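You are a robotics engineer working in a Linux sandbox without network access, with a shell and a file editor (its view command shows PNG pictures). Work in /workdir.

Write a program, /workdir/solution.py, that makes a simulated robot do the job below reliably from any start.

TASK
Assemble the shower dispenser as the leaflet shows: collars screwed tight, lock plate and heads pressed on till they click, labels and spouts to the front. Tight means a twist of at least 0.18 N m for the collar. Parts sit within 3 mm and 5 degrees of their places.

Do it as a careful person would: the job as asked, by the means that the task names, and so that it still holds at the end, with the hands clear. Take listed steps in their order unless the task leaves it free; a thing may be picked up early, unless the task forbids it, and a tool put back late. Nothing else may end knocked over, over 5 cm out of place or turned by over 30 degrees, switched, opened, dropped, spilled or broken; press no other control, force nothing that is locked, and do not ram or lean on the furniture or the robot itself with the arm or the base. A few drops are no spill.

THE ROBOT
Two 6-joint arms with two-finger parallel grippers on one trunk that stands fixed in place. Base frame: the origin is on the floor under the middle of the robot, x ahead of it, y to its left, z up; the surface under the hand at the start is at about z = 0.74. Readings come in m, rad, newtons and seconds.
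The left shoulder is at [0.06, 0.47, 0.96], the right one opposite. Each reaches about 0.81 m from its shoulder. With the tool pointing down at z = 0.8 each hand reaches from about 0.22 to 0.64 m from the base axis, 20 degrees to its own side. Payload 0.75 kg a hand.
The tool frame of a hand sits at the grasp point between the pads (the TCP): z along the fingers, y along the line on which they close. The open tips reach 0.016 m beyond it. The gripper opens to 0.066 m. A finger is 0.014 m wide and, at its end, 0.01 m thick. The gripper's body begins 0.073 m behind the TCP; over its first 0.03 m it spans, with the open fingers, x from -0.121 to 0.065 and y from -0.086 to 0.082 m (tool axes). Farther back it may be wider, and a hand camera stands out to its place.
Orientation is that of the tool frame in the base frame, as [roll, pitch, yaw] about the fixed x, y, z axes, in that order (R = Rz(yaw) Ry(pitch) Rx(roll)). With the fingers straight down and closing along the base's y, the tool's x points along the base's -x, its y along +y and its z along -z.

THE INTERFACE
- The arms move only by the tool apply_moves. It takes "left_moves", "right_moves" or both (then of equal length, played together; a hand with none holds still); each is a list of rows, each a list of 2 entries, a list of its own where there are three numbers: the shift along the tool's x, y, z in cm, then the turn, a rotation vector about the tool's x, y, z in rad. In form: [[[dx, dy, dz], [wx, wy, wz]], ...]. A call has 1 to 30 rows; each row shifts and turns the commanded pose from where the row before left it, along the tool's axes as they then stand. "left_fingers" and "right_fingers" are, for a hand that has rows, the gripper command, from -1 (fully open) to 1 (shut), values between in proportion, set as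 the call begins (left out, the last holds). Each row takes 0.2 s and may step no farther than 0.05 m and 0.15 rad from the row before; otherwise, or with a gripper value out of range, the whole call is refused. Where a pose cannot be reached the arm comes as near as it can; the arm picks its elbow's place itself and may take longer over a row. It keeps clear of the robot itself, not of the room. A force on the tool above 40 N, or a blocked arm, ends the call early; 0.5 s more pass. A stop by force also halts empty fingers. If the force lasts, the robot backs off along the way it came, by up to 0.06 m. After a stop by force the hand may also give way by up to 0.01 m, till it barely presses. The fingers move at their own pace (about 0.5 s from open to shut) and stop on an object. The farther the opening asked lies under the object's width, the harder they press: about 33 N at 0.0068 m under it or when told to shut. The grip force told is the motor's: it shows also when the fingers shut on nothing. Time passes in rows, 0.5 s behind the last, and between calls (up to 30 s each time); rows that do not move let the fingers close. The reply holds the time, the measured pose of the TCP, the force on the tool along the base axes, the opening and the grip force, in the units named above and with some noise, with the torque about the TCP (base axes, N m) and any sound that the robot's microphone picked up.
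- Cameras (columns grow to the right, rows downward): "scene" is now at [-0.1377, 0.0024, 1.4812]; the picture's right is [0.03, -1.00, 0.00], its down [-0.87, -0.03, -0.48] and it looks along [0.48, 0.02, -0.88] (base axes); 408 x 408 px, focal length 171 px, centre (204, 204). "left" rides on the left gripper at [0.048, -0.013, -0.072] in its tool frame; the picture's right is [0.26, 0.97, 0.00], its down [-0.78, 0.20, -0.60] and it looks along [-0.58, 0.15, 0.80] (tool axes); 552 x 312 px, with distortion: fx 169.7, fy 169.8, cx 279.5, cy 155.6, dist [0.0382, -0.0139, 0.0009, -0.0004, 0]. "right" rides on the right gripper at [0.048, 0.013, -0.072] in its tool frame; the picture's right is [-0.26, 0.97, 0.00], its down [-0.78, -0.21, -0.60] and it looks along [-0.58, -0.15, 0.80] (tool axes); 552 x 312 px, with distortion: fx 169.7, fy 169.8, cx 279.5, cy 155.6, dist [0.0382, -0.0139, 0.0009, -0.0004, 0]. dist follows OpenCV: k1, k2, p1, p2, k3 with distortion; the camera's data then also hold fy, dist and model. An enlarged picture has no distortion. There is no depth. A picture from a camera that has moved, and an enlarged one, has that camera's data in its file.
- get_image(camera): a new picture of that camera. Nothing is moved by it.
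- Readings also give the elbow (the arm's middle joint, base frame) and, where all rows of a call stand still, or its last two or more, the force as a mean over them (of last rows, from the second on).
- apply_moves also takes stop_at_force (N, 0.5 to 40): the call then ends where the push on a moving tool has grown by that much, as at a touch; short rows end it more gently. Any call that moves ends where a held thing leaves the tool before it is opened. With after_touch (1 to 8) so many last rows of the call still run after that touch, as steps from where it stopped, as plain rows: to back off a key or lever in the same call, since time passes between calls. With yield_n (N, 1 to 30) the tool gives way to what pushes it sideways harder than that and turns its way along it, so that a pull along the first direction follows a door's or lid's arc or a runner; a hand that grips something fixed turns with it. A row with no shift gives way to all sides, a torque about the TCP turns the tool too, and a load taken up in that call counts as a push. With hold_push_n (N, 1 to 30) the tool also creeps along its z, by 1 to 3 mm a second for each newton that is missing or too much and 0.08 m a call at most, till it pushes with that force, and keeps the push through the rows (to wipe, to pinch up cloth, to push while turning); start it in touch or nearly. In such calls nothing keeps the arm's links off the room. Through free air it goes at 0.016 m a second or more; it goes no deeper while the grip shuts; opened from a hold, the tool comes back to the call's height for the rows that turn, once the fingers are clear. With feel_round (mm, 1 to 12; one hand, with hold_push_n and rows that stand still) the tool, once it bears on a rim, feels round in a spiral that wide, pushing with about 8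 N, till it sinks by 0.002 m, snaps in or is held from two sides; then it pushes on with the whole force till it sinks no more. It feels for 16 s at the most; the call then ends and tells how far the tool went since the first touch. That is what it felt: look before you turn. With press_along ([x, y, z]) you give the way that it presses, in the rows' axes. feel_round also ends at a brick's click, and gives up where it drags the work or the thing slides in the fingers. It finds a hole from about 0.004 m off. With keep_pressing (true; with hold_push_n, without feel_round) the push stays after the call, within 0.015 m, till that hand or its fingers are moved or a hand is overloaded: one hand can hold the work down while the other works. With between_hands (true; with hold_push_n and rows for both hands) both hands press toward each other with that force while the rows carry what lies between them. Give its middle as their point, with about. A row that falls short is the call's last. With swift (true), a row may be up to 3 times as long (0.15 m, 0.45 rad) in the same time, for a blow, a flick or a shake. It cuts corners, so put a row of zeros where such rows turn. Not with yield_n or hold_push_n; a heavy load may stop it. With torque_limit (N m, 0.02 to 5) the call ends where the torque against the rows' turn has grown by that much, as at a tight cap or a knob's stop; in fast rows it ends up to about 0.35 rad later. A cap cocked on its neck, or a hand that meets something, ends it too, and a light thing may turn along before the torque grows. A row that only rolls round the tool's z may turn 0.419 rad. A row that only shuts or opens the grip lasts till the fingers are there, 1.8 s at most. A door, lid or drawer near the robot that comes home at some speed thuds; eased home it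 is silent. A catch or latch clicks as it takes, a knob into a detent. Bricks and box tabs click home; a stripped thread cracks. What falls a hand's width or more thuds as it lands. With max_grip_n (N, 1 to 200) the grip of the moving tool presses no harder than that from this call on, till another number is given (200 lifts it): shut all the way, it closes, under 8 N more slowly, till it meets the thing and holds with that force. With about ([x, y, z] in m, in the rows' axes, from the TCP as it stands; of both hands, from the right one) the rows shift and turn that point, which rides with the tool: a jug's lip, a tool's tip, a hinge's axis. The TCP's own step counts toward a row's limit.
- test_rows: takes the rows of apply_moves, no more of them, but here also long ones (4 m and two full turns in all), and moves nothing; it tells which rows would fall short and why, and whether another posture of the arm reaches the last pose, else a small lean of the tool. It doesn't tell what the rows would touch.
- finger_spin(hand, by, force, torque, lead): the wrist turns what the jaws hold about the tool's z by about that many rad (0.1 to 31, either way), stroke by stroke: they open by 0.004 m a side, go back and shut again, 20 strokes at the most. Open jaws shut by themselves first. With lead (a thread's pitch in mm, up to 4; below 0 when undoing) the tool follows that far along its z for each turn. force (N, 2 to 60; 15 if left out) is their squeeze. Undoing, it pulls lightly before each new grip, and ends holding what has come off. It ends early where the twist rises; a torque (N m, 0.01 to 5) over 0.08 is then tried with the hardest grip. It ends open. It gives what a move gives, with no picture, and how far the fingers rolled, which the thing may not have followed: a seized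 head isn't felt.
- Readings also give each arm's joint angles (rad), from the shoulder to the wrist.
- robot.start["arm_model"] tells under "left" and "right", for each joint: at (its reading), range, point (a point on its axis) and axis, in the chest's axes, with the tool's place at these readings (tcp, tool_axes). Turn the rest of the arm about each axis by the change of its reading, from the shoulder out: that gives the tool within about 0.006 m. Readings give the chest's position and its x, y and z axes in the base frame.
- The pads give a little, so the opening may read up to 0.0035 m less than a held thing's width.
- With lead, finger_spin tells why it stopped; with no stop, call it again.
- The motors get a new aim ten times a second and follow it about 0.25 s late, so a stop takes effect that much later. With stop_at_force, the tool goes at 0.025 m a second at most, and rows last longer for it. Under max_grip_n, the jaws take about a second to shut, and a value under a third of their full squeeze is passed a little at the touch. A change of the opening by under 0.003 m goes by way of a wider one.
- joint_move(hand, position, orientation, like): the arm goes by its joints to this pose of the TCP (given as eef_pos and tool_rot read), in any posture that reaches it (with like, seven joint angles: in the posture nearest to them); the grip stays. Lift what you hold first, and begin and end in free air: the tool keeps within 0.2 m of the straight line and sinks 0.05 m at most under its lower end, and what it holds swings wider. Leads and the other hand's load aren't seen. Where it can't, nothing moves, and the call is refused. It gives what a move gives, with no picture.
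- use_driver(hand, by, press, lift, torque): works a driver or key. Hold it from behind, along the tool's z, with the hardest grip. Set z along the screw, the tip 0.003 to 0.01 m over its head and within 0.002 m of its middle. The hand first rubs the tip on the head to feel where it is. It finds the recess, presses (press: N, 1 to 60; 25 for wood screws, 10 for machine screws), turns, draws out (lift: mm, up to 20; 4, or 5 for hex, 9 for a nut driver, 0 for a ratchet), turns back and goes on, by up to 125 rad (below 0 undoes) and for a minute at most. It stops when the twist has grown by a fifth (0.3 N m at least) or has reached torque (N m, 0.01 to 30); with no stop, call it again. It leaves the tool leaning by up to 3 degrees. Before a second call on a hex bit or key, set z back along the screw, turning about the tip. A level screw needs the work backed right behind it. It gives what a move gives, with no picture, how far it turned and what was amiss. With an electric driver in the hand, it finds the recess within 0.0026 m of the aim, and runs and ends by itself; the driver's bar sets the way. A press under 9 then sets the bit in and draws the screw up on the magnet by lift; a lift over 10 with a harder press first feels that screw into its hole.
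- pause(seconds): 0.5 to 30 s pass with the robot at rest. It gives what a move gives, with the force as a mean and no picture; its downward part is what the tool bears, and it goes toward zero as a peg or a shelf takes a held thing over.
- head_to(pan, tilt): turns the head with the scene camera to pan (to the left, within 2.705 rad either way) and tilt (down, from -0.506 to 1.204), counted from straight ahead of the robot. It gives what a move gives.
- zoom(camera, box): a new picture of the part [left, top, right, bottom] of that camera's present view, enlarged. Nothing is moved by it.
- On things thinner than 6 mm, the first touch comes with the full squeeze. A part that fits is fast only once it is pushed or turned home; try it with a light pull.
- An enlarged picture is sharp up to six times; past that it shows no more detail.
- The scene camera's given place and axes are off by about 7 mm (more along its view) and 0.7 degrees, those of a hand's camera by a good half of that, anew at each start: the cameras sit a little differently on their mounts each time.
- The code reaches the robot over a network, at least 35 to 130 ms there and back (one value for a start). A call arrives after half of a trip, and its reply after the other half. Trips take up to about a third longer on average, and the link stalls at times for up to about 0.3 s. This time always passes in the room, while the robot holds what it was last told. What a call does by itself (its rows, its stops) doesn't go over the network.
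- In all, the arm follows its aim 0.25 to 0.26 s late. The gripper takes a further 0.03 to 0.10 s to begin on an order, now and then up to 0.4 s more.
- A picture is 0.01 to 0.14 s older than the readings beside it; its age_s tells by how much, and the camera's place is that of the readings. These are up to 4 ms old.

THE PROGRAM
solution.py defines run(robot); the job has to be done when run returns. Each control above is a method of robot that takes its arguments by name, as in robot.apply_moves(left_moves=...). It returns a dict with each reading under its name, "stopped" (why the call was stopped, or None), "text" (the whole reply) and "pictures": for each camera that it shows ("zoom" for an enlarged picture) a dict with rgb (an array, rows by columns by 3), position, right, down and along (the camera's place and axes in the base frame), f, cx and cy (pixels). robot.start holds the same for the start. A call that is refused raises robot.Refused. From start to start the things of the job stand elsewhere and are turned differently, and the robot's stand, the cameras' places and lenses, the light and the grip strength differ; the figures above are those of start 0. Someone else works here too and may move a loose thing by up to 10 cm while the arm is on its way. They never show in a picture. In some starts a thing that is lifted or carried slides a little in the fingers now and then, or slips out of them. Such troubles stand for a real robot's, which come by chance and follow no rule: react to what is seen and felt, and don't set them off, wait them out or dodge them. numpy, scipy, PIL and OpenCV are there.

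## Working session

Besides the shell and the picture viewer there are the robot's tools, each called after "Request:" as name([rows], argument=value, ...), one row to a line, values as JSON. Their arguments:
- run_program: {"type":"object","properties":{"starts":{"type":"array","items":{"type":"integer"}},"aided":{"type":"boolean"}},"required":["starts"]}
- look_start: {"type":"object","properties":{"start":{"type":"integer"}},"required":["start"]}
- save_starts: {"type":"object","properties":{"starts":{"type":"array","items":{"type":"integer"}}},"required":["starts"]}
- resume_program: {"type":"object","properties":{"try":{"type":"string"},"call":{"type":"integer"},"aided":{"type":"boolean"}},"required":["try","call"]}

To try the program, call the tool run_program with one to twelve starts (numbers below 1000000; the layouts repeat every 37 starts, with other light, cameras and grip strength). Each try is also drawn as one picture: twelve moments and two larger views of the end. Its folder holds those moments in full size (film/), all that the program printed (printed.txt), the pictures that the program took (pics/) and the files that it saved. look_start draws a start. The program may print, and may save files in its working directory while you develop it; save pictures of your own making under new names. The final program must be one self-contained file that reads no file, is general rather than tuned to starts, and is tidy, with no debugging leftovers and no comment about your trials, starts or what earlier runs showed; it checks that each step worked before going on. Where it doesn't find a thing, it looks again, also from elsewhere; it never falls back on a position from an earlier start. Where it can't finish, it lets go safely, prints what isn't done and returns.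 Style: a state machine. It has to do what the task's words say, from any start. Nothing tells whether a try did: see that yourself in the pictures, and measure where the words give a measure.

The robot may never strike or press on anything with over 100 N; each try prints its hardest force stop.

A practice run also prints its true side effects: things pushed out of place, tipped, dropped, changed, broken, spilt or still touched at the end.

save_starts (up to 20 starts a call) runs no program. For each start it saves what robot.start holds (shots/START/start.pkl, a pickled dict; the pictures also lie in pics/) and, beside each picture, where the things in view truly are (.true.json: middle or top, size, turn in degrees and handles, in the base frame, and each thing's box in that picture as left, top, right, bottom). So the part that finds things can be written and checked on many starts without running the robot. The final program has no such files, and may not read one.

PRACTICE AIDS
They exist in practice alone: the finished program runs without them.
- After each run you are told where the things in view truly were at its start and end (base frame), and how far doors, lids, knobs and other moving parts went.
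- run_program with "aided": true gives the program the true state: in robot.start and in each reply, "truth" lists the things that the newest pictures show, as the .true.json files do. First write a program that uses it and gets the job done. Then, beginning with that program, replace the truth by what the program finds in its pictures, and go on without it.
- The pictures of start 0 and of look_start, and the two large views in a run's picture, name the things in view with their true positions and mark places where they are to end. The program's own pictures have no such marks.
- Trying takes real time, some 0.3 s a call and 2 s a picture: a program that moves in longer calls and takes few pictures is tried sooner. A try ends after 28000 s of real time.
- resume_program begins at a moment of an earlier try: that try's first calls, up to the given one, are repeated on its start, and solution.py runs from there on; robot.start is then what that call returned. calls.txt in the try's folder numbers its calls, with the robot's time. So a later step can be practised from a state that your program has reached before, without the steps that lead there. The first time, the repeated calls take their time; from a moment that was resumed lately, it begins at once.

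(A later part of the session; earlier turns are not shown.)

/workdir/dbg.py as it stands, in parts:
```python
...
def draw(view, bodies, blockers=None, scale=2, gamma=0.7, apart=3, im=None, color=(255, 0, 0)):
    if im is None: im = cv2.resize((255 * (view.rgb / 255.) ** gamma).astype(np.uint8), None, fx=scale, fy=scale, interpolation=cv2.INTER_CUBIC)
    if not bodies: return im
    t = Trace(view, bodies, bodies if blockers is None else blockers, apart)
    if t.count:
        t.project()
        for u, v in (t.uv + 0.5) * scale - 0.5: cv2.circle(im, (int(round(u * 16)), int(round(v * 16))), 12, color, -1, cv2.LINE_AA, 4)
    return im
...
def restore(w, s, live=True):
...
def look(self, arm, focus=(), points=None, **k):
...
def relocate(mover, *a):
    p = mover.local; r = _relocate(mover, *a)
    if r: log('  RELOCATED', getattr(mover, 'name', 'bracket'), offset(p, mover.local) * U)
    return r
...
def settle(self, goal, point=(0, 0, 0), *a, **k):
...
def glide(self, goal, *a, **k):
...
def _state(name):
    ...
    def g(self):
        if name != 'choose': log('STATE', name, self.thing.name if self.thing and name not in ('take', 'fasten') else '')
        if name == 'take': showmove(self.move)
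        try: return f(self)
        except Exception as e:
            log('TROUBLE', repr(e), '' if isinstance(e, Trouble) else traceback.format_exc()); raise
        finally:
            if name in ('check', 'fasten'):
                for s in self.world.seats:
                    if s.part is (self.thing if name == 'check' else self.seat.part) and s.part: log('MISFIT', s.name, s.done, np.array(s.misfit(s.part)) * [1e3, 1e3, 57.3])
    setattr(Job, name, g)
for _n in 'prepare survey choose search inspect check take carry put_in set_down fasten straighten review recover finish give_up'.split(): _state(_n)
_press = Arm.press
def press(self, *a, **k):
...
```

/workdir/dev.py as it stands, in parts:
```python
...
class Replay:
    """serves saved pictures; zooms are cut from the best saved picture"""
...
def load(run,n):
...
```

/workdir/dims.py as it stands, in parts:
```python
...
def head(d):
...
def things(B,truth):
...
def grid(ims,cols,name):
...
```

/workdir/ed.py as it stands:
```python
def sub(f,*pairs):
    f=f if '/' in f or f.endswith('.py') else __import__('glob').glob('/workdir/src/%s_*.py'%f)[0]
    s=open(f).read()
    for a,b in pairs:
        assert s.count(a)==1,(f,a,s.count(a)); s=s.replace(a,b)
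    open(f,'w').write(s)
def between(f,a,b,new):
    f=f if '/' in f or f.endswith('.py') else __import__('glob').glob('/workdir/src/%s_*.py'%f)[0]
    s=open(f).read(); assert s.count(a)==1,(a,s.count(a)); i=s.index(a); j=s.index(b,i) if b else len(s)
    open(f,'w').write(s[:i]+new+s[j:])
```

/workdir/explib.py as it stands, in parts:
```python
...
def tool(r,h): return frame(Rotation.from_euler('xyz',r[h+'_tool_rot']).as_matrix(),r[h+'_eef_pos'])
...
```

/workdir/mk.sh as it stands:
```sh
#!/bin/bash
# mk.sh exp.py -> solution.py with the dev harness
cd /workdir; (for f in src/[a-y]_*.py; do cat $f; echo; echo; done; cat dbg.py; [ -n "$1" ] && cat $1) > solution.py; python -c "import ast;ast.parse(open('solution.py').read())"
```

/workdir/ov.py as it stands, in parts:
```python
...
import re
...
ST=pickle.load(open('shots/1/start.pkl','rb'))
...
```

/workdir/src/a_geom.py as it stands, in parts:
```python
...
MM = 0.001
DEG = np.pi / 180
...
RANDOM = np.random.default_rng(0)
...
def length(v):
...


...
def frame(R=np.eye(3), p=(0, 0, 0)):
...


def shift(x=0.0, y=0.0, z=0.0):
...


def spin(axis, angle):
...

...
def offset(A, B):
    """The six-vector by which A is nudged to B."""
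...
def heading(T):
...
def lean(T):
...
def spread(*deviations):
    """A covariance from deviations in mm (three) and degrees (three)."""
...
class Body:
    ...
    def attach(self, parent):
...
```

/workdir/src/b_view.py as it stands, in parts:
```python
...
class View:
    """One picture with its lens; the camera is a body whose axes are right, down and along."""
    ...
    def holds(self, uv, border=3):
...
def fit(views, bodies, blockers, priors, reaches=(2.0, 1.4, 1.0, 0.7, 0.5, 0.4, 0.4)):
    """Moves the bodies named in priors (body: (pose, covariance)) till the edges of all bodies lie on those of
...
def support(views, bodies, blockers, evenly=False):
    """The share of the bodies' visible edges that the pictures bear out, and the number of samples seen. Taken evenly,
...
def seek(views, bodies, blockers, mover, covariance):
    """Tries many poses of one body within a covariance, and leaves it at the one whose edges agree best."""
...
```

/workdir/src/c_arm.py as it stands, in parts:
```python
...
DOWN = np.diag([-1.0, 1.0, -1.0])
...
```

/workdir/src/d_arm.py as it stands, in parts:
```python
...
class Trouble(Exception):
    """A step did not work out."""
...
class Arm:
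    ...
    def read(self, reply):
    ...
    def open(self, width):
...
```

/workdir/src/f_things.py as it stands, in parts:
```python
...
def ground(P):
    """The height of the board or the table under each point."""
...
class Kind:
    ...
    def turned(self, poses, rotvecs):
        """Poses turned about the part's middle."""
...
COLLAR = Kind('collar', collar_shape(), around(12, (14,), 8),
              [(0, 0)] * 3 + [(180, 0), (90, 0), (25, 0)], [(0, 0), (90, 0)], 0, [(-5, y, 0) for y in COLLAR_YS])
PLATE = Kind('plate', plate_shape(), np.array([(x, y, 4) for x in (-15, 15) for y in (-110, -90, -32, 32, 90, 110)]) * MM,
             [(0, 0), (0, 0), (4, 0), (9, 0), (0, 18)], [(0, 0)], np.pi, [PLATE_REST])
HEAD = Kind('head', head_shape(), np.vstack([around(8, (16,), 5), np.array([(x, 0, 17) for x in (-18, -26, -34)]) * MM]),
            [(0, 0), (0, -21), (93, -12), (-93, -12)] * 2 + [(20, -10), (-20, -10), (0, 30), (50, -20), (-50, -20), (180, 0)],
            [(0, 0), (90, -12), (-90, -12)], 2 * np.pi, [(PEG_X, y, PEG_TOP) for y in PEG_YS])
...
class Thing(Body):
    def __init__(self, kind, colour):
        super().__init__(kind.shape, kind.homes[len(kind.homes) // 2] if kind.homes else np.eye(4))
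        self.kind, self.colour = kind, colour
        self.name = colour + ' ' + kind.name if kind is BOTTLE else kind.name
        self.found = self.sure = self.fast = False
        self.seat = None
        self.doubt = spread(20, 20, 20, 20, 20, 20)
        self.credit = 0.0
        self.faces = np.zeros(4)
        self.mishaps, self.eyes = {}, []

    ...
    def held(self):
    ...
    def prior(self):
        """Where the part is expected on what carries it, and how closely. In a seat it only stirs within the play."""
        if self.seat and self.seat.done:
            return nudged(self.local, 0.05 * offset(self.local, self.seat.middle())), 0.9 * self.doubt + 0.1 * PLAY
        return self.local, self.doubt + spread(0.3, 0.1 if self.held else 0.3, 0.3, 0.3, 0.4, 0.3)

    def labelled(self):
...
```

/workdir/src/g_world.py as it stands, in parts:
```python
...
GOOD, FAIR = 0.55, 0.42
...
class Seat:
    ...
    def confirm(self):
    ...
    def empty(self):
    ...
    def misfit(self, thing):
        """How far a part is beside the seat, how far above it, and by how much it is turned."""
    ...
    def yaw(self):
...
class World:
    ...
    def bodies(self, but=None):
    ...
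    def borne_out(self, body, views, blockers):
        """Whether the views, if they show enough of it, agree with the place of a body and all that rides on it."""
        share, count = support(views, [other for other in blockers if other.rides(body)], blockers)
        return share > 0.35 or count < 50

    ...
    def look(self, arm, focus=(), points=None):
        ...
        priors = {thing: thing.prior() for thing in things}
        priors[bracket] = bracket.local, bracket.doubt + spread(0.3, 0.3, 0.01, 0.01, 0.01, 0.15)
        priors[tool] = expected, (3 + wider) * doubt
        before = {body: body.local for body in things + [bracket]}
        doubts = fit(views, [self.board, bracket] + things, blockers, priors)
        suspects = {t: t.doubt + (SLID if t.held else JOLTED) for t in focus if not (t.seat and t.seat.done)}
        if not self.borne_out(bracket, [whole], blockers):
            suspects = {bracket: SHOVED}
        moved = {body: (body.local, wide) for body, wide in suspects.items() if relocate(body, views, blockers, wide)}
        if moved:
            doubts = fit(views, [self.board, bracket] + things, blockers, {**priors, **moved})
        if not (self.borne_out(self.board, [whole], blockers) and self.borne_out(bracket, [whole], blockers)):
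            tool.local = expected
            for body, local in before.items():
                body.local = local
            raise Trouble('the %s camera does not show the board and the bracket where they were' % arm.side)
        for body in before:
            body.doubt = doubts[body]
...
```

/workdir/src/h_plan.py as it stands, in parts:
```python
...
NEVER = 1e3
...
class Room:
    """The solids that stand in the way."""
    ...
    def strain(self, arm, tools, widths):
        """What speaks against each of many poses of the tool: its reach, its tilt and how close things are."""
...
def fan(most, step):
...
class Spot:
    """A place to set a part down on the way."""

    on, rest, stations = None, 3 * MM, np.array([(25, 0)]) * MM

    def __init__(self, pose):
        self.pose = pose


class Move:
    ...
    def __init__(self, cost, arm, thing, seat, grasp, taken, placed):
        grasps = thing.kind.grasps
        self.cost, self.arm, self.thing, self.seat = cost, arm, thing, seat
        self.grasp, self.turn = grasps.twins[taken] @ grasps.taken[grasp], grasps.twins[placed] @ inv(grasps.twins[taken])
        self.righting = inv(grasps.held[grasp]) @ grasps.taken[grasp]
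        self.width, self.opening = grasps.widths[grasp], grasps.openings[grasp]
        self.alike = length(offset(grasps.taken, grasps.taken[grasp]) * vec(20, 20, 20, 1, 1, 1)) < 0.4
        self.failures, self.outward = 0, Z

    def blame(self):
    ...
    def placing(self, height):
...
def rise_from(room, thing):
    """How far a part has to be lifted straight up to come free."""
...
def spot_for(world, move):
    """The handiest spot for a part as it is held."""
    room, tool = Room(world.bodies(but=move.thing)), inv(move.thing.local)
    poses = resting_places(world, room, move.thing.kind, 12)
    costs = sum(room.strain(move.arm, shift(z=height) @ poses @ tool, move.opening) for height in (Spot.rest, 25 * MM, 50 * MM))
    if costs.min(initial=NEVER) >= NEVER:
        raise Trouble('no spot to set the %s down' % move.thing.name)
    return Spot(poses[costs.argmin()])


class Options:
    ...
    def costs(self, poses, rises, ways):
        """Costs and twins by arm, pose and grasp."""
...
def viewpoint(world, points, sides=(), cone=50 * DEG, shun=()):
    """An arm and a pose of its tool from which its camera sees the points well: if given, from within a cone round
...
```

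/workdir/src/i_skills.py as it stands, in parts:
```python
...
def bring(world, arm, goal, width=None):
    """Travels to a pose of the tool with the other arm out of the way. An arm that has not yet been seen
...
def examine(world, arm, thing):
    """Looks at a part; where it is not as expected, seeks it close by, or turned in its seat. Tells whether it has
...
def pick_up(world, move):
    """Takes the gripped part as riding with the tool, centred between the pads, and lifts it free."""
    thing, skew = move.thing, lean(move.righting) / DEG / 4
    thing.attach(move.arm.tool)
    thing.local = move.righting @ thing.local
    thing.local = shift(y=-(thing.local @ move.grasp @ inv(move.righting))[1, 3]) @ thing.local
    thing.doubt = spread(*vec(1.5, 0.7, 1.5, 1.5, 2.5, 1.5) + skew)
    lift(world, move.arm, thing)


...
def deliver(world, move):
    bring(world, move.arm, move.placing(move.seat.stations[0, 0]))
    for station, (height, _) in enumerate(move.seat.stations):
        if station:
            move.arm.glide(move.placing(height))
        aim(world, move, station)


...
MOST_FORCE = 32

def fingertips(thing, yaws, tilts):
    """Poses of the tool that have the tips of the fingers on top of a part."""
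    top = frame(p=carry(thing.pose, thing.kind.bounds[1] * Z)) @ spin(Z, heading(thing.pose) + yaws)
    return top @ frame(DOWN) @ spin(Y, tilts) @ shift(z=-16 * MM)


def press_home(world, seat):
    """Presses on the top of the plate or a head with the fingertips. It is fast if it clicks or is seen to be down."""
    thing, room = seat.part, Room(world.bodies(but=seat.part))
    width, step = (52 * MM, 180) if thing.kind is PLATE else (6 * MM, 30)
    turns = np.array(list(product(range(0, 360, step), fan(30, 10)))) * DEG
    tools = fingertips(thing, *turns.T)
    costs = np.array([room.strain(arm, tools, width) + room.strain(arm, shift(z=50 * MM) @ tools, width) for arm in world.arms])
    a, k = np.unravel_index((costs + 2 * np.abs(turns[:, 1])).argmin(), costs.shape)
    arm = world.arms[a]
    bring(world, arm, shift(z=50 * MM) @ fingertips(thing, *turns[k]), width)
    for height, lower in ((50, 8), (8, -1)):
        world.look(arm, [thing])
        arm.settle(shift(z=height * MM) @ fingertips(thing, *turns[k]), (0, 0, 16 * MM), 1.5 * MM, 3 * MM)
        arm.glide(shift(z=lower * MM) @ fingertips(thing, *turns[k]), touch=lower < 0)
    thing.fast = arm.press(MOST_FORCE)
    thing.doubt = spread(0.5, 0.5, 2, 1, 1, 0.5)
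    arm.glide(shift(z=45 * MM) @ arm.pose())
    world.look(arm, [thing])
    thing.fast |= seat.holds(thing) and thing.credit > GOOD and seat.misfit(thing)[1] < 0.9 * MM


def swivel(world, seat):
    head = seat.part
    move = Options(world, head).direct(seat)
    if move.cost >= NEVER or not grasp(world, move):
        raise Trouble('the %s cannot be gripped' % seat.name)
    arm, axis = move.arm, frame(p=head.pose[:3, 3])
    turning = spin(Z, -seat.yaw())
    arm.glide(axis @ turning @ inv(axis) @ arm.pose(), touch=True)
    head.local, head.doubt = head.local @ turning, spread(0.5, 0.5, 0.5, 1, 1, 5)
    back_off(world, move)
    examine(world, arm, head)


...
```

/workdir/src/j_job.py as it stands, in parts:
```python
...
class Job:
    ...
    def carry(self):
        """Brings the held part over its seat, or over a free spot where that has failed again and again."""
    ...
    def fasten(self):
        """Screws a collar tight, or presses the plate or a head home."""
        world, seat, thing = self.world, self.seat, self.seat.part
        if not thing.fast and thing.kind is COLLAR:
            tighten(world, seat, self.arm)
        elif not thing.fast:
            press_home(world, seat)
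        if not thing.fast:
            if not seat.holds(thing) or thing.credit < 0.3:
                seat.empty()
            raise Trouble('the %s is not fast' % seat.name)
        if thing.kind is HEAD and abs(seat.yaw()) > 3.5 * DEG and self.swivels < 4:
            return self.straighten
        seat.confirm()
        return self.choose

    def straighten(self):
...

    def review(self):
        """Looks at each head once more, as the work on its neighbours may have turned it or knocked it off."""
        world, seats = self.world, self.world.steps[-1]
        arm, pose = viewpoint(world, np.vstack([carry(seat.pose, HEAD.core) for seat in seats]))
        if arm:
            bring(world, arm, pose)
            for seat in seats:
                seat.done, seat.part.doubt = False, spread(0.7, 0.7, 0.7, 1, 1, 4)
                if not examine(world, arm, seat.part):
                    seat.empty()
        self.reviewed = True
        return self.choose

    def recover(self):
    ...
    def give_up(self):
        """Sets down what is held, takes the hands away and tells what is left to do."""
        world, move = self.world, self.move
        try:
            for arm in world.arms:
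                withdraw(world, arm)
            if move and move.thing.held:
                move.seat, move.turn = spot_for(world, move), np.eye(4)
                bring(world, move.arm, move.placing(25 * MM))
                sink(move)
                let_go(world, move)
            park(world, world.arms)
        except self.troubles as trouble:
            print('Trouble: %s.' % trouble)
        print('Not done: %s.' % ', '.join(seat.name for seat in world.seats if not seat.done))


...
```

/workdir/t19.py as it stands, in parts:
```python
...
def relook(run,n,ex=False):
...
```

```bash
cd /workdir && mkdir -p bak/s6 && cp src/* bak/s6/ && cat > e1.py <<'E'
from ed import *
sub('g',("""        return share > 0.35 or count < 50""","""        return share > 0.35 or count < (50 if body is self.board else 120)"""),
("""        moved = {body: (body.local, wide) for body, wide in suspects.items() if relocate(body, views, blockers, wide)}
""","""        moved = {body: body.resting(wide) if body in things else (body.local, wide)
                 for body, wide in suspects.items() if relocate(body, views, blockers, wide)}
"""))
sub('f',("""        self.found = self.sure = self.fast = False
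""","""        self.found = self.sure = self.fast = self.level = False
"""),
("""        self.credit = 0.0
""","""        self.credit, self.presses = 0.0, 0
"""),
("""        return self.local, self.doubt + spread(0.3, 0.1 if self.held else 0.3, 0.3, 0.3, 0.4, 0.3)
""","""        return self.resting(self.doubt + spread(0.3, 0.1 if self.held else 0.3, 0.3, 0.3, 0.4, 0.3))

    def resting(self, doubt):
        \"\"\"The pose and a doubt about it; a small part that seems nearly to stand on the ground or a holder does so.\"\"\"
        if self.parent is None and self.kind in (HEAD, COLLAR) and lean(self.local) < 7 * DEG:
            pose = self.kind.turned(self.local, np.cross(self.local[:3, 2], Z))
            homes = [home[2, 3] for home in self.kind.homes if length(offset(home, pose)[:2]) < 4 * MM]
            gap = min((floor - pose[2, 3] for floor in homes + [ground(pose[:3, 3])]), key=abs)
            if abs(gap) < 4 * MM:
                free = np.diag([1, 1, 0, 0, 0, 1])
                return shift(z=gap) @ pose, free @ doubt @ free + spread(0.2, 0.2, 0.4, 0.4, 0.4, 0.2)
        return self.local, doubt
"""))
sub('h',("""    on, rest, stations = None, 3 * MM, np.array([(25, 0)]) * MM

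    def __init__(self, pose):
        self.pose = pose
""","""    on, rest = None, 3 * MM

    def __init__(self, pose, rise=25 * MM):
        self.pose, self.stations = pose, np.array([(rise, 0)])
"""),
("""        self.failures, self.outward = 0, Z
""","""        self.failures, self.outward, self.origin = 0, Z, None
"""),
("""    \"\"\"The handiest spot for a part as it is held.\"\"\"""","""    \"\"\"The handiest spot for a part as it is held, or else the place that it was taken from.\"\"\""""),
("""    if costs.min(initial=NEVER) >= NEVER:
        raise Trouble('no spot to set the %s down' % move.thing.name)
    return Spot(poses[costs.argmin()])
""","""    return Spot(poses[costs.argmin()]) if costs.min(initial=NEVER) < NEVER else move.origin
"""))
sub('i',("""    thing, skew = move.thing, lean(move.righting) / DEG / 4
    thing.attach(move.arm.tool)
""","""    thing, skew = move.thing, lean(move.righting) / DEG / 4
    move.origin = Spot(thing.pose, rise_from(Room(world.bodies(but=thing)), thing))
    thing.attach(move.arm.tool)
"""),
("""    \"\"\"Presses on the top of the plate or a head with the fingertips. It is fast if it clicks or is seen to be down.\"\"\"""",
"""    \"\"\"Presses on the top of the plate or a head with the fingertips, which also sets a head level. The part is fast
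    if it clicks or is seen to be down. Each further try goes about it in another way.\"\"\""""),
("""    a, k = np.unravel_index((costs + 2 * np.abs(turns[:, 1])).argmin(), costs.shape)
    arm = world.arms[a]
""","""    costs += 3 * np.abs(turns[:, 1]) + thing.presses * RANDOM.random(costs.shape)
    costs += [[0.5 * arm.parked] for arm in world.arms]
    a, k = np.unravel_index(costs.argmin(), costs.shape)
    arm, thing.presses = world.arms[a], thing.presses + 1
    if costs[a, k] >= NEVER:
        raise Trouble('no hand can press on the %s' % seat.name)
"""),
("""    thing.fast = arm.press(MOST_FORCE)
    thing.doubt = spread(0.5, 0.5, 2, 1, 1, 0.5)
""","""    thing.doubt, thing.level = spread(0.5, 0.5, 0.5 if thing.fast else 2, 1, 1, 1.5), True
    thing.fast |= arm.press(MOST_FORCE)
"""),
("""    head.local, head.doubt = head.local @ turning, spread(0.5, 0.5, 0.5, 1, 1, 5)
""","""    head.local, head.doubt, head.level = head.local @ turning, spread(0.5, 0.5, 0.5, 1, 1, 5), False
"""))
sub('j',("""        if thing.kind is HEAD and abs(seat.yaw()) > 3.5 * DEG and self.swivels < 4:
            return self.straighten
        seat.confirm()
        return self.choose
""","""        if thing.kind is HEAD and abs(seat.yaw()) > 3 * DEG and self.swivels < 6:
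            return self.straighten
        if thing.kind is HEAD and self.reviewed and not thing.level and thing.presses < 5:
            return self.level
        seat.confirm()
        return self.choose
"""),
("""    def review(self):
        \"\"\"Looks at each head once more, as the work on its neighbours may have turned it or knocked it off.\"\"\"
        world, seats = self.world, self.world.steps[-1]
        arm, pose = viewpoint(world, np.vstack([carry(seat.pose, HEAD.core) for seat in seats]))
        if arm:
            bring(world, arm, pose)
            for seat in seats:
                seat.done, seat.part.doubt = False, spread(0.7, 0.7, 0.7, 1, 1, 4)
                if not examine(world, arm, seat.part):
                    seat.empty()
        self.reviewed = True
        return self.choose
""","""    def level(self):
        press_home(self.world, self.seat)
        return self.fasten

    def review(self):
        \"\"\"Goes over the heads once more, as the work on its neighbours may have tilted or turned one.\"\"\"
        for seat in self.world.steps[-1]:
            seat.done, seat.part.level, seat.part.doubt = False, False, spread(0.7, 0.7, 0.7, 1, 1, 4)
        self.reviewed = True
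        return self.choose
"""),
("""                bring(world, move.arm, move.placing(25 * MM))""","""                bring(world, move.arm, move.placing(move.seat.stations[0, 0]))"""))
E
python e1.py && grep -n "def press_home" -A32 src/i_skills.py
```

```text
221:def press_home(world, seat):
222-    """Presses on the top of the plate or a head with the fingertips, which also sets a head level. The part is fast
223-    if it clicks or is seen to be down. Each further try goes about it in another way."""
224-    thing, room = seat.part, Room(world.bodies(but=seat.part))
225-    width, step = (52 * MM, 180) if thing.kind is PLATE else (6 * MM, 30)
226-    turns = np.array(list(product(range(0, 360, step), fan(30, 10)))) * DEG
227-    tools = fingertips(thing, *turns.T)
228-    costs = np.array([room.strain(arm, tools, width) + room.strain(arm, shift(z=50 * MM) @ tools, width) for arm in world.arms])
229-    costs += 3 * np.abs(turns[:, 1]) + thing.presses * RANDOM.random(costs.shape)
230-    costs += [[0.5 * arm.parked] for arm in world.arms]
231-    a, k = np.unravel_index(costs.argmin(), costs.shape)
232-    arm, thing.presses = world.arms[a], thing.presses + 1
233-    if costs[a, k] >= NEVER:
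234-        raise Trouble('no hand can press on the %s' % seat.name)
235-    bring(world, arm, shift(z=50 * MM) @ fingertips(thing, *turns[k]), width)
236-    for height, lower in ((50, 8), (8, -1)):
237-        world.look(arm, [thing])
238-        arm.settle(shift(z=height * MM) @ fingertips(thing, *turns[k]), (0, 0, 16 * MM), 1.5 * MM, 3 * MM)
239-        arm.glide(shift(z=lower * MM) @ fingertips(thing, *turns[k]), touch=lower < 0)
240-    thing.doubt, thing.level = spread(0.5, 0.5, 0.5 if thing.fast else 2, 1, 1, 1.5), True
241-    thing.fast |= arm.press(MOST_FORCE)
242-    arm.glide(shift(z=45 * MM) @ arm.pose())
243-    world.look(arm, [thing])
244-    thing.fast |= seat.holds(thing) and thing.credit > GOOD and seat.misfit(thing)[1] < 0.9 * MM
245-
246-
247-def swivel(world, seat):
248-    head = seat.part
249-    move = Options(world, head).direct(seat)
250-    if move.cost >= NEVER or not grasp(world, move):
251-        raise Trouble('the %s cannot be gripped' % seat.name)
252-    arm, axis = move.arm, frame(p=head.pose[:3, 3])
253-    turning = spin(Z, -seat.yaw())
```

```bash
cd /workdir && cat > e2.py <<'E'
from ed import *
between('i','def fingertips(','def swivel(','''def fingertips(seat, yaws, tilts):
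    """Poses of the tool that have the tips of the fingers, or their lower edges, on top of a seat's part."""
    top = frame(p=carry(seat.part.pose, seat.kind.bounds[1] * Z)) @ spin(Z, heading(seat.pose) + yaws)
    return top @ frame(DOWN) @ spin(Y, tilts) @ shift(5 * MM * np.sign(tilts), 0, -16 * MM)


def press_home(world, seat):
    """Presses on the top of the plate or a head with the fingertips, which also sets a head level. The part is fast
    if it clicks or is seen to be down. Each further try goes about it in another way."""
    thing, room = seat.part, Room(world.bodies(but=seat.part))
    width, step = (52 * MM, 180) if thing.kind is PLATE else (6 * MM, 30)
    turns = np.array(list(product(range(0, 360, step), fan(30, 10)))) * DEG
    tools = fingertips(seat, *turns.T)
    costs = np.array([room.strain(arm, tools, width) + room.strain(arm, shift(z=50 * MM) @ tools, width)
                      + 0.5 * arm.parked for arm in world.arms])
    costs += 4 * np.abs(turns[:, 1]) + thing.presses * RANDOM.random(costs.shape)
    a, k = np.unravel_index(costs.argmin(), costs.shape)
    arm, thing.presses = world.arms[a], thing.presses + 1
    if costs[a, k] >= NEVER:
        raise Trouble('no hand can press on the %s' % seat.name)
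    bring(world, arm, shift(z=50 * MM) @ tools[k], width)
    if thing.fast and not examine(world, arm, thing):
        seat.empty()
        raise Trouble('the %s is gone' % seat.name)
    for height, lower in ((50, 8), (8, -1)):
        if lower < 0 or not thing.fast:
            world.look(arm, [thing])
        arm.settle(shift(z=height * MM) @ fingertips(seat, *turns[k]), (0, 0, 16 * MM), 1.5 * MM, 3 * MM)
        arm.glide(shift(z=lower * MM) @ fingertips(seat, *turns[k]), touch=lower < 0)
    thing.doubt, thing.level = spread(0.5, 0.5, 0.5 if thing.fast else 2, 1, 1, 1.5), True
    thing.fast |= arm.press(MOST_FORCE)
    arm.glide(shift(z=45 * MM) @ arm.pose())
    world.look(arm, [thing])
    thing.fast |= seat.holds(thing) and thing.credit > GOOD and seat.misfit(thing)[1] < 0.9 * MM


''')
sub('dbg.py',("straighten review","straighten level review"),("if name in ('check', 'fasten'):","if name in ('check', 'fasten') and (name == 'check' or self.seat.part):"))
E
python e2.py && cp exp.py exp_tilt.py && echo "def run(robot): dev_run(robot, None, 14)" > exp.py && ./mk.sh exp.py && python - <<'E'
import sys; sys.argv=['x']
exec(open('/workdir/t19.py').read().rsplit("if __name__",1)[0])
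for run,n in (('030_start14',45),('030_start14',49),('030_start1',52),('030_start1',40)):
    try: relook(run,n)
    except Exception as e: import traceback; traceback.print_exc()
E
grep -n "head cr" runs/028_start91/log.txt | cut -c1-150 | sed 's/  */ /g' | head -30; ls runs/028_start91 | grep -c L
```

```text
030_start14 45 ok moved [-3.49 -0.67 -3.15  0.51 -1.07  0.34] 0.45 [('0.75', array([-5.39, -1.1 , -2.54]), 1, 0, 0)] 0.6s
030_start14 49 ok moved [-3.47 -0.55 -2.68  0.39 -1.02  0.25] 0.52 [('0.70', array([-4.75, -0.62, -3.01]), 1, 2, 0)] 0.8s
030_start1 40 ok moved [ 0.45  0.65  0.92  0.19 -0.53 -0.08] 0.70 [('0.69', array([-0.05,  0.19,  0.58]), 0, 0, 0)] 0.6s
11:[14 9s] True False head cr 0.70 c[ 146.4 -214.6 22.5] yaw -0.3 lean 1.8 TRUE c[ 146. -215. 22.] yaw 0.0 tilt 0 err [0.4 0.4 0.5] 
12:[14 9s] True False head cr 0.69 c[ 145.4 -344.9 10.2] yaw -62.5 lean 1.4 TRUE c[ 145. -345. 10.] yaw -63.0 tilt 0 err [0.4 0.1 0.2] 
1079:[748 1000s] head cr 0.83 c[ 146.3 -274. 22.6] yaw 0.5 lean 6.1 TRUE c[ 147. -276. 22.] yaw 0.0 tilt 0 err [-0.7 2. 0.6] 
1085:[752 1004s] head cr 0.77 c[ 146.1 -274.2 22.3] yaw 0.8 lean 5.9 TRUE c[ 147. -276. 22.] yaw 0.0 tilt 0 err [-0.9 1.8 0.3] 
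1100:[761 1015s] head cr 0.75 c[-10.2 -65.2 186.2] yaw -0.4 lean 3.5 TRUE c[ -8. -67. 187.] yaw 0.0 tilt 7 err [-2.2 1.8 -0.8] inhand [ -5.3 
1112:[771 1023s] head cr 0.73 c[-13.7 -67.2 184.4] yaw -0.2 lean 1.2 TRUE c[-13. -69. 185.] yaw 0.0 tilt 5 err [-0.7 1.8 -0.6] inhand [ -5.3 
1120:[776 1027s] head cr 0.78 c[-10.6 -66. 164.7] yaw -0.4 lean 0.6 TRUE c[-10. -68. 165.] yaw 0.0 tilt 4 err [-0.6 2. -0.3] inhand [ -5.3 
1132:[786 1035s] head cr 0.80 c[-10.7 -64.2 164.7] yaw -0.3 lean 0.1 TRUE c[-10. -66. 165.] yaw 0.0 tilt 3 err [-0.7 1.8 -0.3] inhand [ -5.4 
1139:[791 1038s] head cr 0.75 c[-11. -67.5 164.1] yaw -0.2 lean 0.5 TRUE c[-10. -69. 165.] yaw 0.0 tilt 2 err [-1. 1.5 -0.9] inhand [ -5.4 
1167:[810 1058s] head cr 0.65 c[-11. -64. 145.2] yaw -0.0 lean 1.9 TRUE c[-11. -66. 145.] yaw 0.0 tilt 2 err [0. 2. 0.2] 
1179:[816 1078s] head cr 0.88 c[ 146.8 -215.2 21.7] yaw 1.3 lean 3.7 TRUE c[ 147. -216. 22.] yaw 0.0 tilt 0 err [-0.2 0.8 -0.3] 
1187:[821 1083s] head cr 0.83 c[ 145. -215.6 21.3] yaw 0.2 lean 15.0 TRUE c[ 146. -216. 21.] yaw 0.0 tilt 12 err [-1. 0.4 0.3] 
1203:[836 1102s] True False head cr 0.69 c[ 145.4 -344.9 10.2] yaw -62.5 lean 1.4 TRUE c[ 145. -346. 10.] yaw -63.0 tilt 0 err [0.4 1.1 0.2
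1210:[840 1117s] head cr 0.82 c[ 145. -215.9 21.6] yaw 0.8 lean 15.1 TRUE c[ 146. -216. 21.] yaw 0.0 tilt 12 err [-1. 0.1 0.6] 
1217:[845 1121s] head cr 0.72 c[ 145.3 -215.3 21.4] yaw 1.0 lean 14.7 TRUE c[ 146. -216. 21.] yaw 0.0 tilt 12 err [-0.7 0.7 0.4] 
1234:[857 1135s] head cr 0.72 c[ -9. 61.7 190.9] yaw 6.5 lean 3.1 TRUE c[ -8. 62. 189.] yaw 6.0 tilt 7 err [-1. -0.3 1.9] inhand [ -7.2 
1241:[861 1138s] head cr 0.69 c[-12. 58.5 185.9] yaw 7.4 lean 4.2 TRUE c[-11. 58. 186.] yaw 7.0 tilt 7 err [-1. 0.5 -0.1] inhand [ -6.9 -
1246:[864 1140s] head cr 0.72 c[-12.2 58.7 187.2] yaw 7.1 lean 0.8 TRUE c[-11. 58. 187.] yaw 7.0 tilt 4 err [-1.2 0.7 0.2] inhand [ -7. -
1251:[867 1142s] head cr 0.80 c[-12.8 59.1 164.2] yaw 7.1 lean 0.5 TRUE c[-12. 59. 164.] yaw 7.0 tilt 3 err [-0.8 0.1 0.2] inhand [ -7. -
1266:[876 1150s] head cr 0.79 c[-11. 58.1 151.5] yaw 6.5 lean 0.3 TRUE c[-10. 57. 151.] yaw 6.0 tilt 2 err [-1. 1.1 0.5] inhand [ -7.1 -
1280:[884 1159s] head cr 0.79 c[-12.4 61.4 147.4] yaw 6.8 lean 1.0 TRUE c[-11. 60. 147.] yaw 6.0 tilt 3 err [-1.4 1.4 0.4] 
1286:[887 1164s] head cr 0.82 c[-12.4 61.4 146.9] yaw 6.9 lean 1.4 TRUE c[-11. 60. 147.] yaw 6.0 tilt 3 err [-1.4 1.4 -0.1] 
1292:[891 1167s] head cr 0.79 c[-12.4 61.5 147.1] yaw 7.4 lean 1.8 TRUE c[-11. 60. 147.] yaw 6.0 tilt 3 err [-1.4 1.5 0.1] 
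1305:[899 1177s] head cr 0.82 c[-12.2 63.2 146.8] yaw 0.5 lean 1.8 TRUE c[-11. 62. 147.] yaw 0.0 tilt 2 err [-1.2 1.2 -0.2] 
1313:[903 1198s] head cr 0.77 c[ 144.6 -344.3 10. ] yaw -63.1 lean 0.4 TRUE c[ 145. -346. 10.] yaw -63.0 tilt 0 err [-0.4 1.7 -0. ] 
1319:[907 1201s] head cr 0.80 c[ 144.7 -344.2 9.6] yaw -63.1 lean 0.2 TRUE c[ 145. -346. 10.] yaw -63.0 tilt 0 err [-0.3 1.8 -0.4] 
1332:[915 1212s] head cr 0.76 c[ 52.7 -198.9 35.3] yaw -98.8 lean 1.7 TRUE c[ 54. -200. 35.] yaw -99.0 tilt 1 err [-1.3 1.1 0.3] inhand
1338:[920 1215s] head cr 0.76 c[ 50.4 -199.1 33.8] yaw -99.7 lean 0.4 TRUE c[ 51. -200. 34.] yaw -100.0 tilt 1 err [-0.6 0.9 -0.2] inhan
1355:[929 1224s] head cr 0.78 c[ 51. -199.3 10.8] yaw -100.3 lean 0.9 TRUE c[ 52. -200. 10.] yaw -100.0 tilt 0 err [-1. 0.7 0.8] 
1362:[934 1240s] head cr 0.80 c[ 51.1 -199.1 10.7] yaw -99.9 lean 0.9 TRUE c[ 52. -200. 10.] yaw -100.0 tilt 0 err [-0.9 0.9 0.7] 
106Traceback (most recent call last):
  File "<stdin>", line 4, in <module>
  File "<string>", line 4, in relook
  File "<string>", line 60, in load
FileNotFoundError: [Errno 2] No such file or directory: '/workdir/runs/030_start14/L052.pkl'
```

```bash
cd /workdir && cat > t25.py <<'E'
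exec(open('t19.py').read().rsplit("if __name__",1)[0])
for a in sys.argv[1:]:
    run,n=a.split(':'); d=load(run,int(n)); w=World(Replay(ST,d['pics'])); restore(w,d['before'],False); arm=w.arms[d['side']=='right']
    whole=View(d['pics'][0],arm.camera); tool=arm.tool; blockers=w.bodies()+arm.fingers; focus=[w.things[i] for i in d['focus']]
    expected, doubt = tool.local, arm.drift.doubt(arm.q) + spread(0.7, 0.7, 0.7, 0.3, 0.3, 0.3)
    print(np.sqrt(np.diag(doubt))*U)
    marks=[w.board,w.bracket]+[t for t in w.things if t.found and t.sure and not t.held]
    def rep(tag): print(tag,offset(expected,tool.local)*U,'all %.2f %d'%support([whole],marks,blockers),[(getattr(b,'name','b'),'%.2f %d'%support([whole],[b],blockers)) for b in marks if support([whole],[b],blockers)[1]])
    rep('exp')
    for wider in (1,6,30):
        tool.local=expected; seek([whole], marks, blockers, tool, wider * doubt); rep('seek')
        fit([whole], marks, blockers, {tool: (expected, 4 * wider * doubt)}, (1.4, 1.0)); rep(wider)
E
python t25.py 030_start14:45 030_start14:44; grep -A1 "LOOK 4[0-9]" runs/030_start14/log.txt | sed 's/  */ /g' | cut -c1-170
```

```text
[0.95 0.95 0.95 0.37 0.37 0.37]
exp [0. 0. 0. 0. 0. 0.] all 0.46 279 [('b', '0.52 181'), ('orange bottle', '0.25 2'), ('pump', '0.32 34'), ('collar', '0.39 39'), ('head', '0.10 16'), ('head', '0.04 7')]
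seek [-0.61 -0.49 -1.33  0.32 -0.12  0.01] all 0.56 274 [('b', '0.67 174'), ('orange bottle', '0.22 2'), ('pump', '0.21 35'), ('collar', '0.38 41'), ('head', '0.38 13'), ('head', '0.15 9')]
1 [-0.34 -0.69 -1.31  0.41 -0.18  0.07] all 0.53 274 [('b', '0.60 175'), ('orange bottle', '0.35 3'), ('pump', '0.25 34'), ('collar', '0.43 39'), ('head', '0.32 15'), ('head', '0.23 8')]
seek [-0.23  0.09 -1.59  0.37 -0.18 -0.17] all 0.54 278 [('b', '0.60 176'), ('orange bottle', '0.24 2'), ('pump', '0.27 36'), ('collar', '0.43 40'), ('head', '0.44 15'), ('head', '0.23 9')]
6 [-0.04 -0.42 -1.34  0.45 -0.15 -0.05] all 0.52 276 [('b', '0.57 174'), ('orange bottle', '0.32 4'), ('pump', '0.28 32'), ('collar', '0.39 39'), ('head', '0.42 19'), ('head', '0.28 8')]
seek [-1.38 -2.14 -2.08  0.54 -0.3   0.38] all 0.50 291 [('b', '0.58 180'), ('orange bottle', '0.26 2'), ('pump', '0.22 36'), ('collar', '0.33 45'), ('head', '0.29 19'), ('head', '0.36 9')]
30 [-0.8  -1.57 -1.8   0.52 -0.3   0.3 ] all 0.49 282 [('b', '0.55 178'), ('orange bottle', '0.36 3'), ('pump', '0.29 33'), ('collar', '0.35 39'), ('head', '0.31 20'), ('head', '0.34 9')]
[0.81 0.81 0.81 0.33 0.33 0.33]
exp [0. 0. 0. 0. 0. 0.] all 0.54 193 [('b', '0.62 147'), ('pump', '0.23 26'), ('head', '0.28 16'), ('head', '0.04 4')]
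seek [-0.09 -0.07 -0.53  0.11  0.05  0.07] all 0.62 202 [('b', '0.74 153'), ('pump', '0.15 28'), ('head', '0.27 18'), ('head', '0.00 3')]
1 [-0.26 -0.11 -0.01  0.09  0.1   0.11] all 0.63 195 [('b', '0.75 148'), ('pump', '0.19 26'), ('head', '0.27 17'), ('head', '0.00 4')]
seek [ 0.08  0.45 -0.97  0.13 -0.04 -0.14] all 0.57 190 [('b', '0.69 145'), ('pump', '0.11 28'), ('head', '0.24 14'), ('head', '0.00 3')]
6 [-0.29  0.08 -0.61  0.1  -0.    0.01] all 0.60 200 [('b', '0.73 149'), ('pump', '0.14 30'), ('head', '0.27 18'), ('head', '0.00 3')]
seek [-0.37 -0.45 -1.05  0.09 -0.09  0.23] all 0.55 195 [('b', '0.65 148'), ('pump', '0.13 25'), ('head', '0.24 19'), ('head', '0.00 3')]
30 [-0.43 -0.16 -0.43  0.01  0.05  0.15] all 0.62 198 [('b', '0.75 149'), ('pump', '0.18 28'), ('head', '0.27 17'), ('head', '0.00 4')]
[298 380s] LOOK 40 left tool [156.8 28.3 61.6] moved [ 0.5 0.5 0.9 0.2 -0.5 -0.1] board 0.70 193 br [-0.3 -0.3 -0.1]
[298 380s] plate cr 0.70 c[164.9 -29.8 16.6] yaw 0.0 lean 0.4 TRUE c[165. -30. 16.] yaw 0.0 tilt 0 err [-0.1 0.2 0.6] 
--
[303 384s] LOOK 41 left tool [161.8 16.6 31. ] moved [ 0.6 0.7 0.3 -0. 0. -0.1] board 0.48 141 br [-0.6 -0.3 -0.1]
[303 384s] plate cr 0.61 c[164.9 -29.7 16.8] yaw 0.0 lean 0.3 TRUE c[165. -30. 16.] yaw 0.0 tilt 0 err [-0.1 0.3 0.8] 
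--
[314 396s] LOOK 42 left tool [ -2.9 40. 174.2] moved [ 0.2 -0.9 -0.1 0.1 0.2 -0.2] board 0.68 109 br [-0.6 -0.3 -0.1]
[314 396s] plate cr 0.65 c[ -2.1 2.4 167.1] yaw -0.6 lean 0.6 TRUE c[ -2. 3. 166.] yaw -1.0 tilt 0 err [-0.1 -0.6 1.1] inhand [-25.4 -0.6 29.3 -32.2 9.6 -46.4]
--
[318 399s] LOOK 43 left tool [ -4.5 37.8 133.8] moved [-1.8 0.9 -0.6 0.1 -0.6 -0.1] board 0.57 154 br [-0.9 -0.2 -0.2]
[318 399s] plate cr 0.64 c[ -3.2 0.3 126.6] yaw 0.1 lean 0.4 TRUE c[ -1. 0. 126.] yaw 0.0 tilt 0 err [-2.2 0.3 0.6] inhand [-25.4 -0.5 29.3 -32.2 9.6 -46.4]
--
[328 406s] LOOK 44 left tool [ -2.9 38. 134.2] moved [0. 0.3 0.3 0. 0.1 0. ] board 0.68 151 br [-0.9 0. -0.2]
[328 406s] plate cr 0.65 c[ -1.8 0.4 127.1] yaw -0.1 lean 0.3 TRUE c[ 0. 0. 127.] yaw 0.0 tilt 1 err [-1.8 0.4 0.1] inhand [-25.4 -0.5 29.4 -32.2 9.5 -46.4]
--
[340 414s] LOOK 45 left FAILED tool [ -2.5 37.5 113.7] moved [-0.2 0.2 -0.2 0.1 -0. 0.1] board 0.64 169 br [-0.9 0. -0.2]
[340 414s] plate cr 0.65 c[ -1.4 -0.1 106.6] yaw -0.2 lean 0.2 TRUE c[ 1. 0. 106.] yaw 0.0 tilt 0 err [-2.4 -0.1 0.6] inhand [-25.4 -0.5 29.4 -32.2 9.5 -46.4]
--
[356 434s] LOOK 46 left tool [ -0. 38.8 170.5] moved [ 0. -0.7 -2.1 -0.5 0.2 0.1] board 0.75 103 br [-0.3 -0. 0.2]
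[356 434s] plate cr 0.67 c[ 1.2 1.3 163.5] yaw -0.1 lean 0.3 TRUE c[ 3. 3. 165.] yaw 0.0 tilt 1 err [-1.8 -1.7 -1.5] inhand [-25.4 -0.6 29.3 -32.2 9.7 -46.4]
--
[362 438s] LOOK 47 left tool [ 1.8 38.7 135.9] moved [0.1 0.2 0.1 0. 0. 0.1] board 0.61 151 br [-0.7 0.1 0.1]
[362 438s] plate cr 0.64 c[ 3.2 1.1 128.8] yaw 0.3 lean 0.4 TRUE c[ 5. 1. 129.] yaw 0.0 tilt 0 err [-1.8 0.1 -0.2] inhand [-25.3 -0.6 29.4 -32.3 9.6 -46.3]
--
[371 444s] LOOK 48 left tool [ -1.1 38.7 134.3] moved [ 0.5 0.8 -0. 0.1 0.1 -0.1] board 0.71 150 br [-0.7 0.4 0.1]
[371 444s] plate cr 0.67 c[ 0.1 1.1 127.3] yaw 0.0 lean 0.3 TRUE c[ 1. 1. 127.] yaw 0.0 tilt 1 err [-0.9 0.1 0.3] inhand [-25.3 -0.5 29.4 -32.3 9.6 -46.3]
--
[383 452s] LOOK 49 left FAILED tool [ -2.7 38. 115.2] moved [-0.1 0.4 0.1 0.1 0. -0. ] board 0.65 178 br [-0.7 0.4 0.1]
[383 452s] plate cr 0.67 c[ -1.6 0.5 108.1] yaw -0.1 lean 0.1 TRUE c[ 0. 0. 109.] yaw 0.0 tilt 2 err [-1.6 0.5 -0.9] inhand [-25.3 -0.5 29.4 -32.3 9.6 -46.3]
```

```bash
cd /workdir && cat > t26.py <<'E'
exec(open('t19.py').read().rsplit("if __name__",1)[0])
_fit=fit
def fit(views,bodies,blockers,priors,*a):
    p={b:b.local for b in priors}; r=_fit(views,bodies,blockers,priors,*a)
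    print('FIT',len(views),[(getattr(b,'name','?'),np.round(offset(p[b],b.local)*U,1)) for b in priors if length(offset(p[b],b.local)*U)>.5]); return r
run,n=sys.argv[1].split(':'); w,arm,d=relook(run,int(n))
views=[View(p,arm.camera) for p in d['pics']]; bl=[b for b in w.bodies()+arm.fingers if b is not w.leaflet]
grid([draw(v,bl,bl,scale=2.5,apart=3) for v in views],1)
E
python t26.py 030_start14:45
```

```text
FIT 1 []
FIT 1 [('?', array([ 0.2, -0.5,  0.3,  0.1,  0. ,  0.1]))]
FIT 1 [('?', array([ 0.6,  0.6,  0.3, -0. , -0. , -0.1]))]
FIT 2 [('orange bottle', array([-0.5,  6. ,  0.8,  0.5, -0.4,  0.5])), ('pump', array([-0.7, -0. , -4.7,  0. , -0.1,  0. ])), ('collar', array([ 0.1, -0. , -0.6, -0. , -0.5, -0. ])), ('collar', array([-0.1,  0.1, -0.1,  0.5,  1. ,  0. ])), ('collar', array([-0.2, -3.8, -3.5,  0.3,  0.1,  0. ])), ('head', array([-0.2,  0.2,  0.2, -1.1, -0.1,  0.1])), ('head', array([-0.5, -1.1,  1.6, -3.4, -0.3,  0.5])), ('head', array([-0. , -0.5,  0.1, -2.6,  0.1,  0. ])), ('?', array([-1.3, -1.3,  0. , -0. , -0. , -0.2])), ('?', array([-3.2, -0.2, -1.9,  0.1, -0.9,  0.3]))]
030_start14 45 ok moved [-3.49 -0.67 -3.15  0.51 -1.07  0.34] 0.45 [('0.75', array([-5.39, -1.1 , -2.54]), 1, 0, 0)] 1.0s
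```

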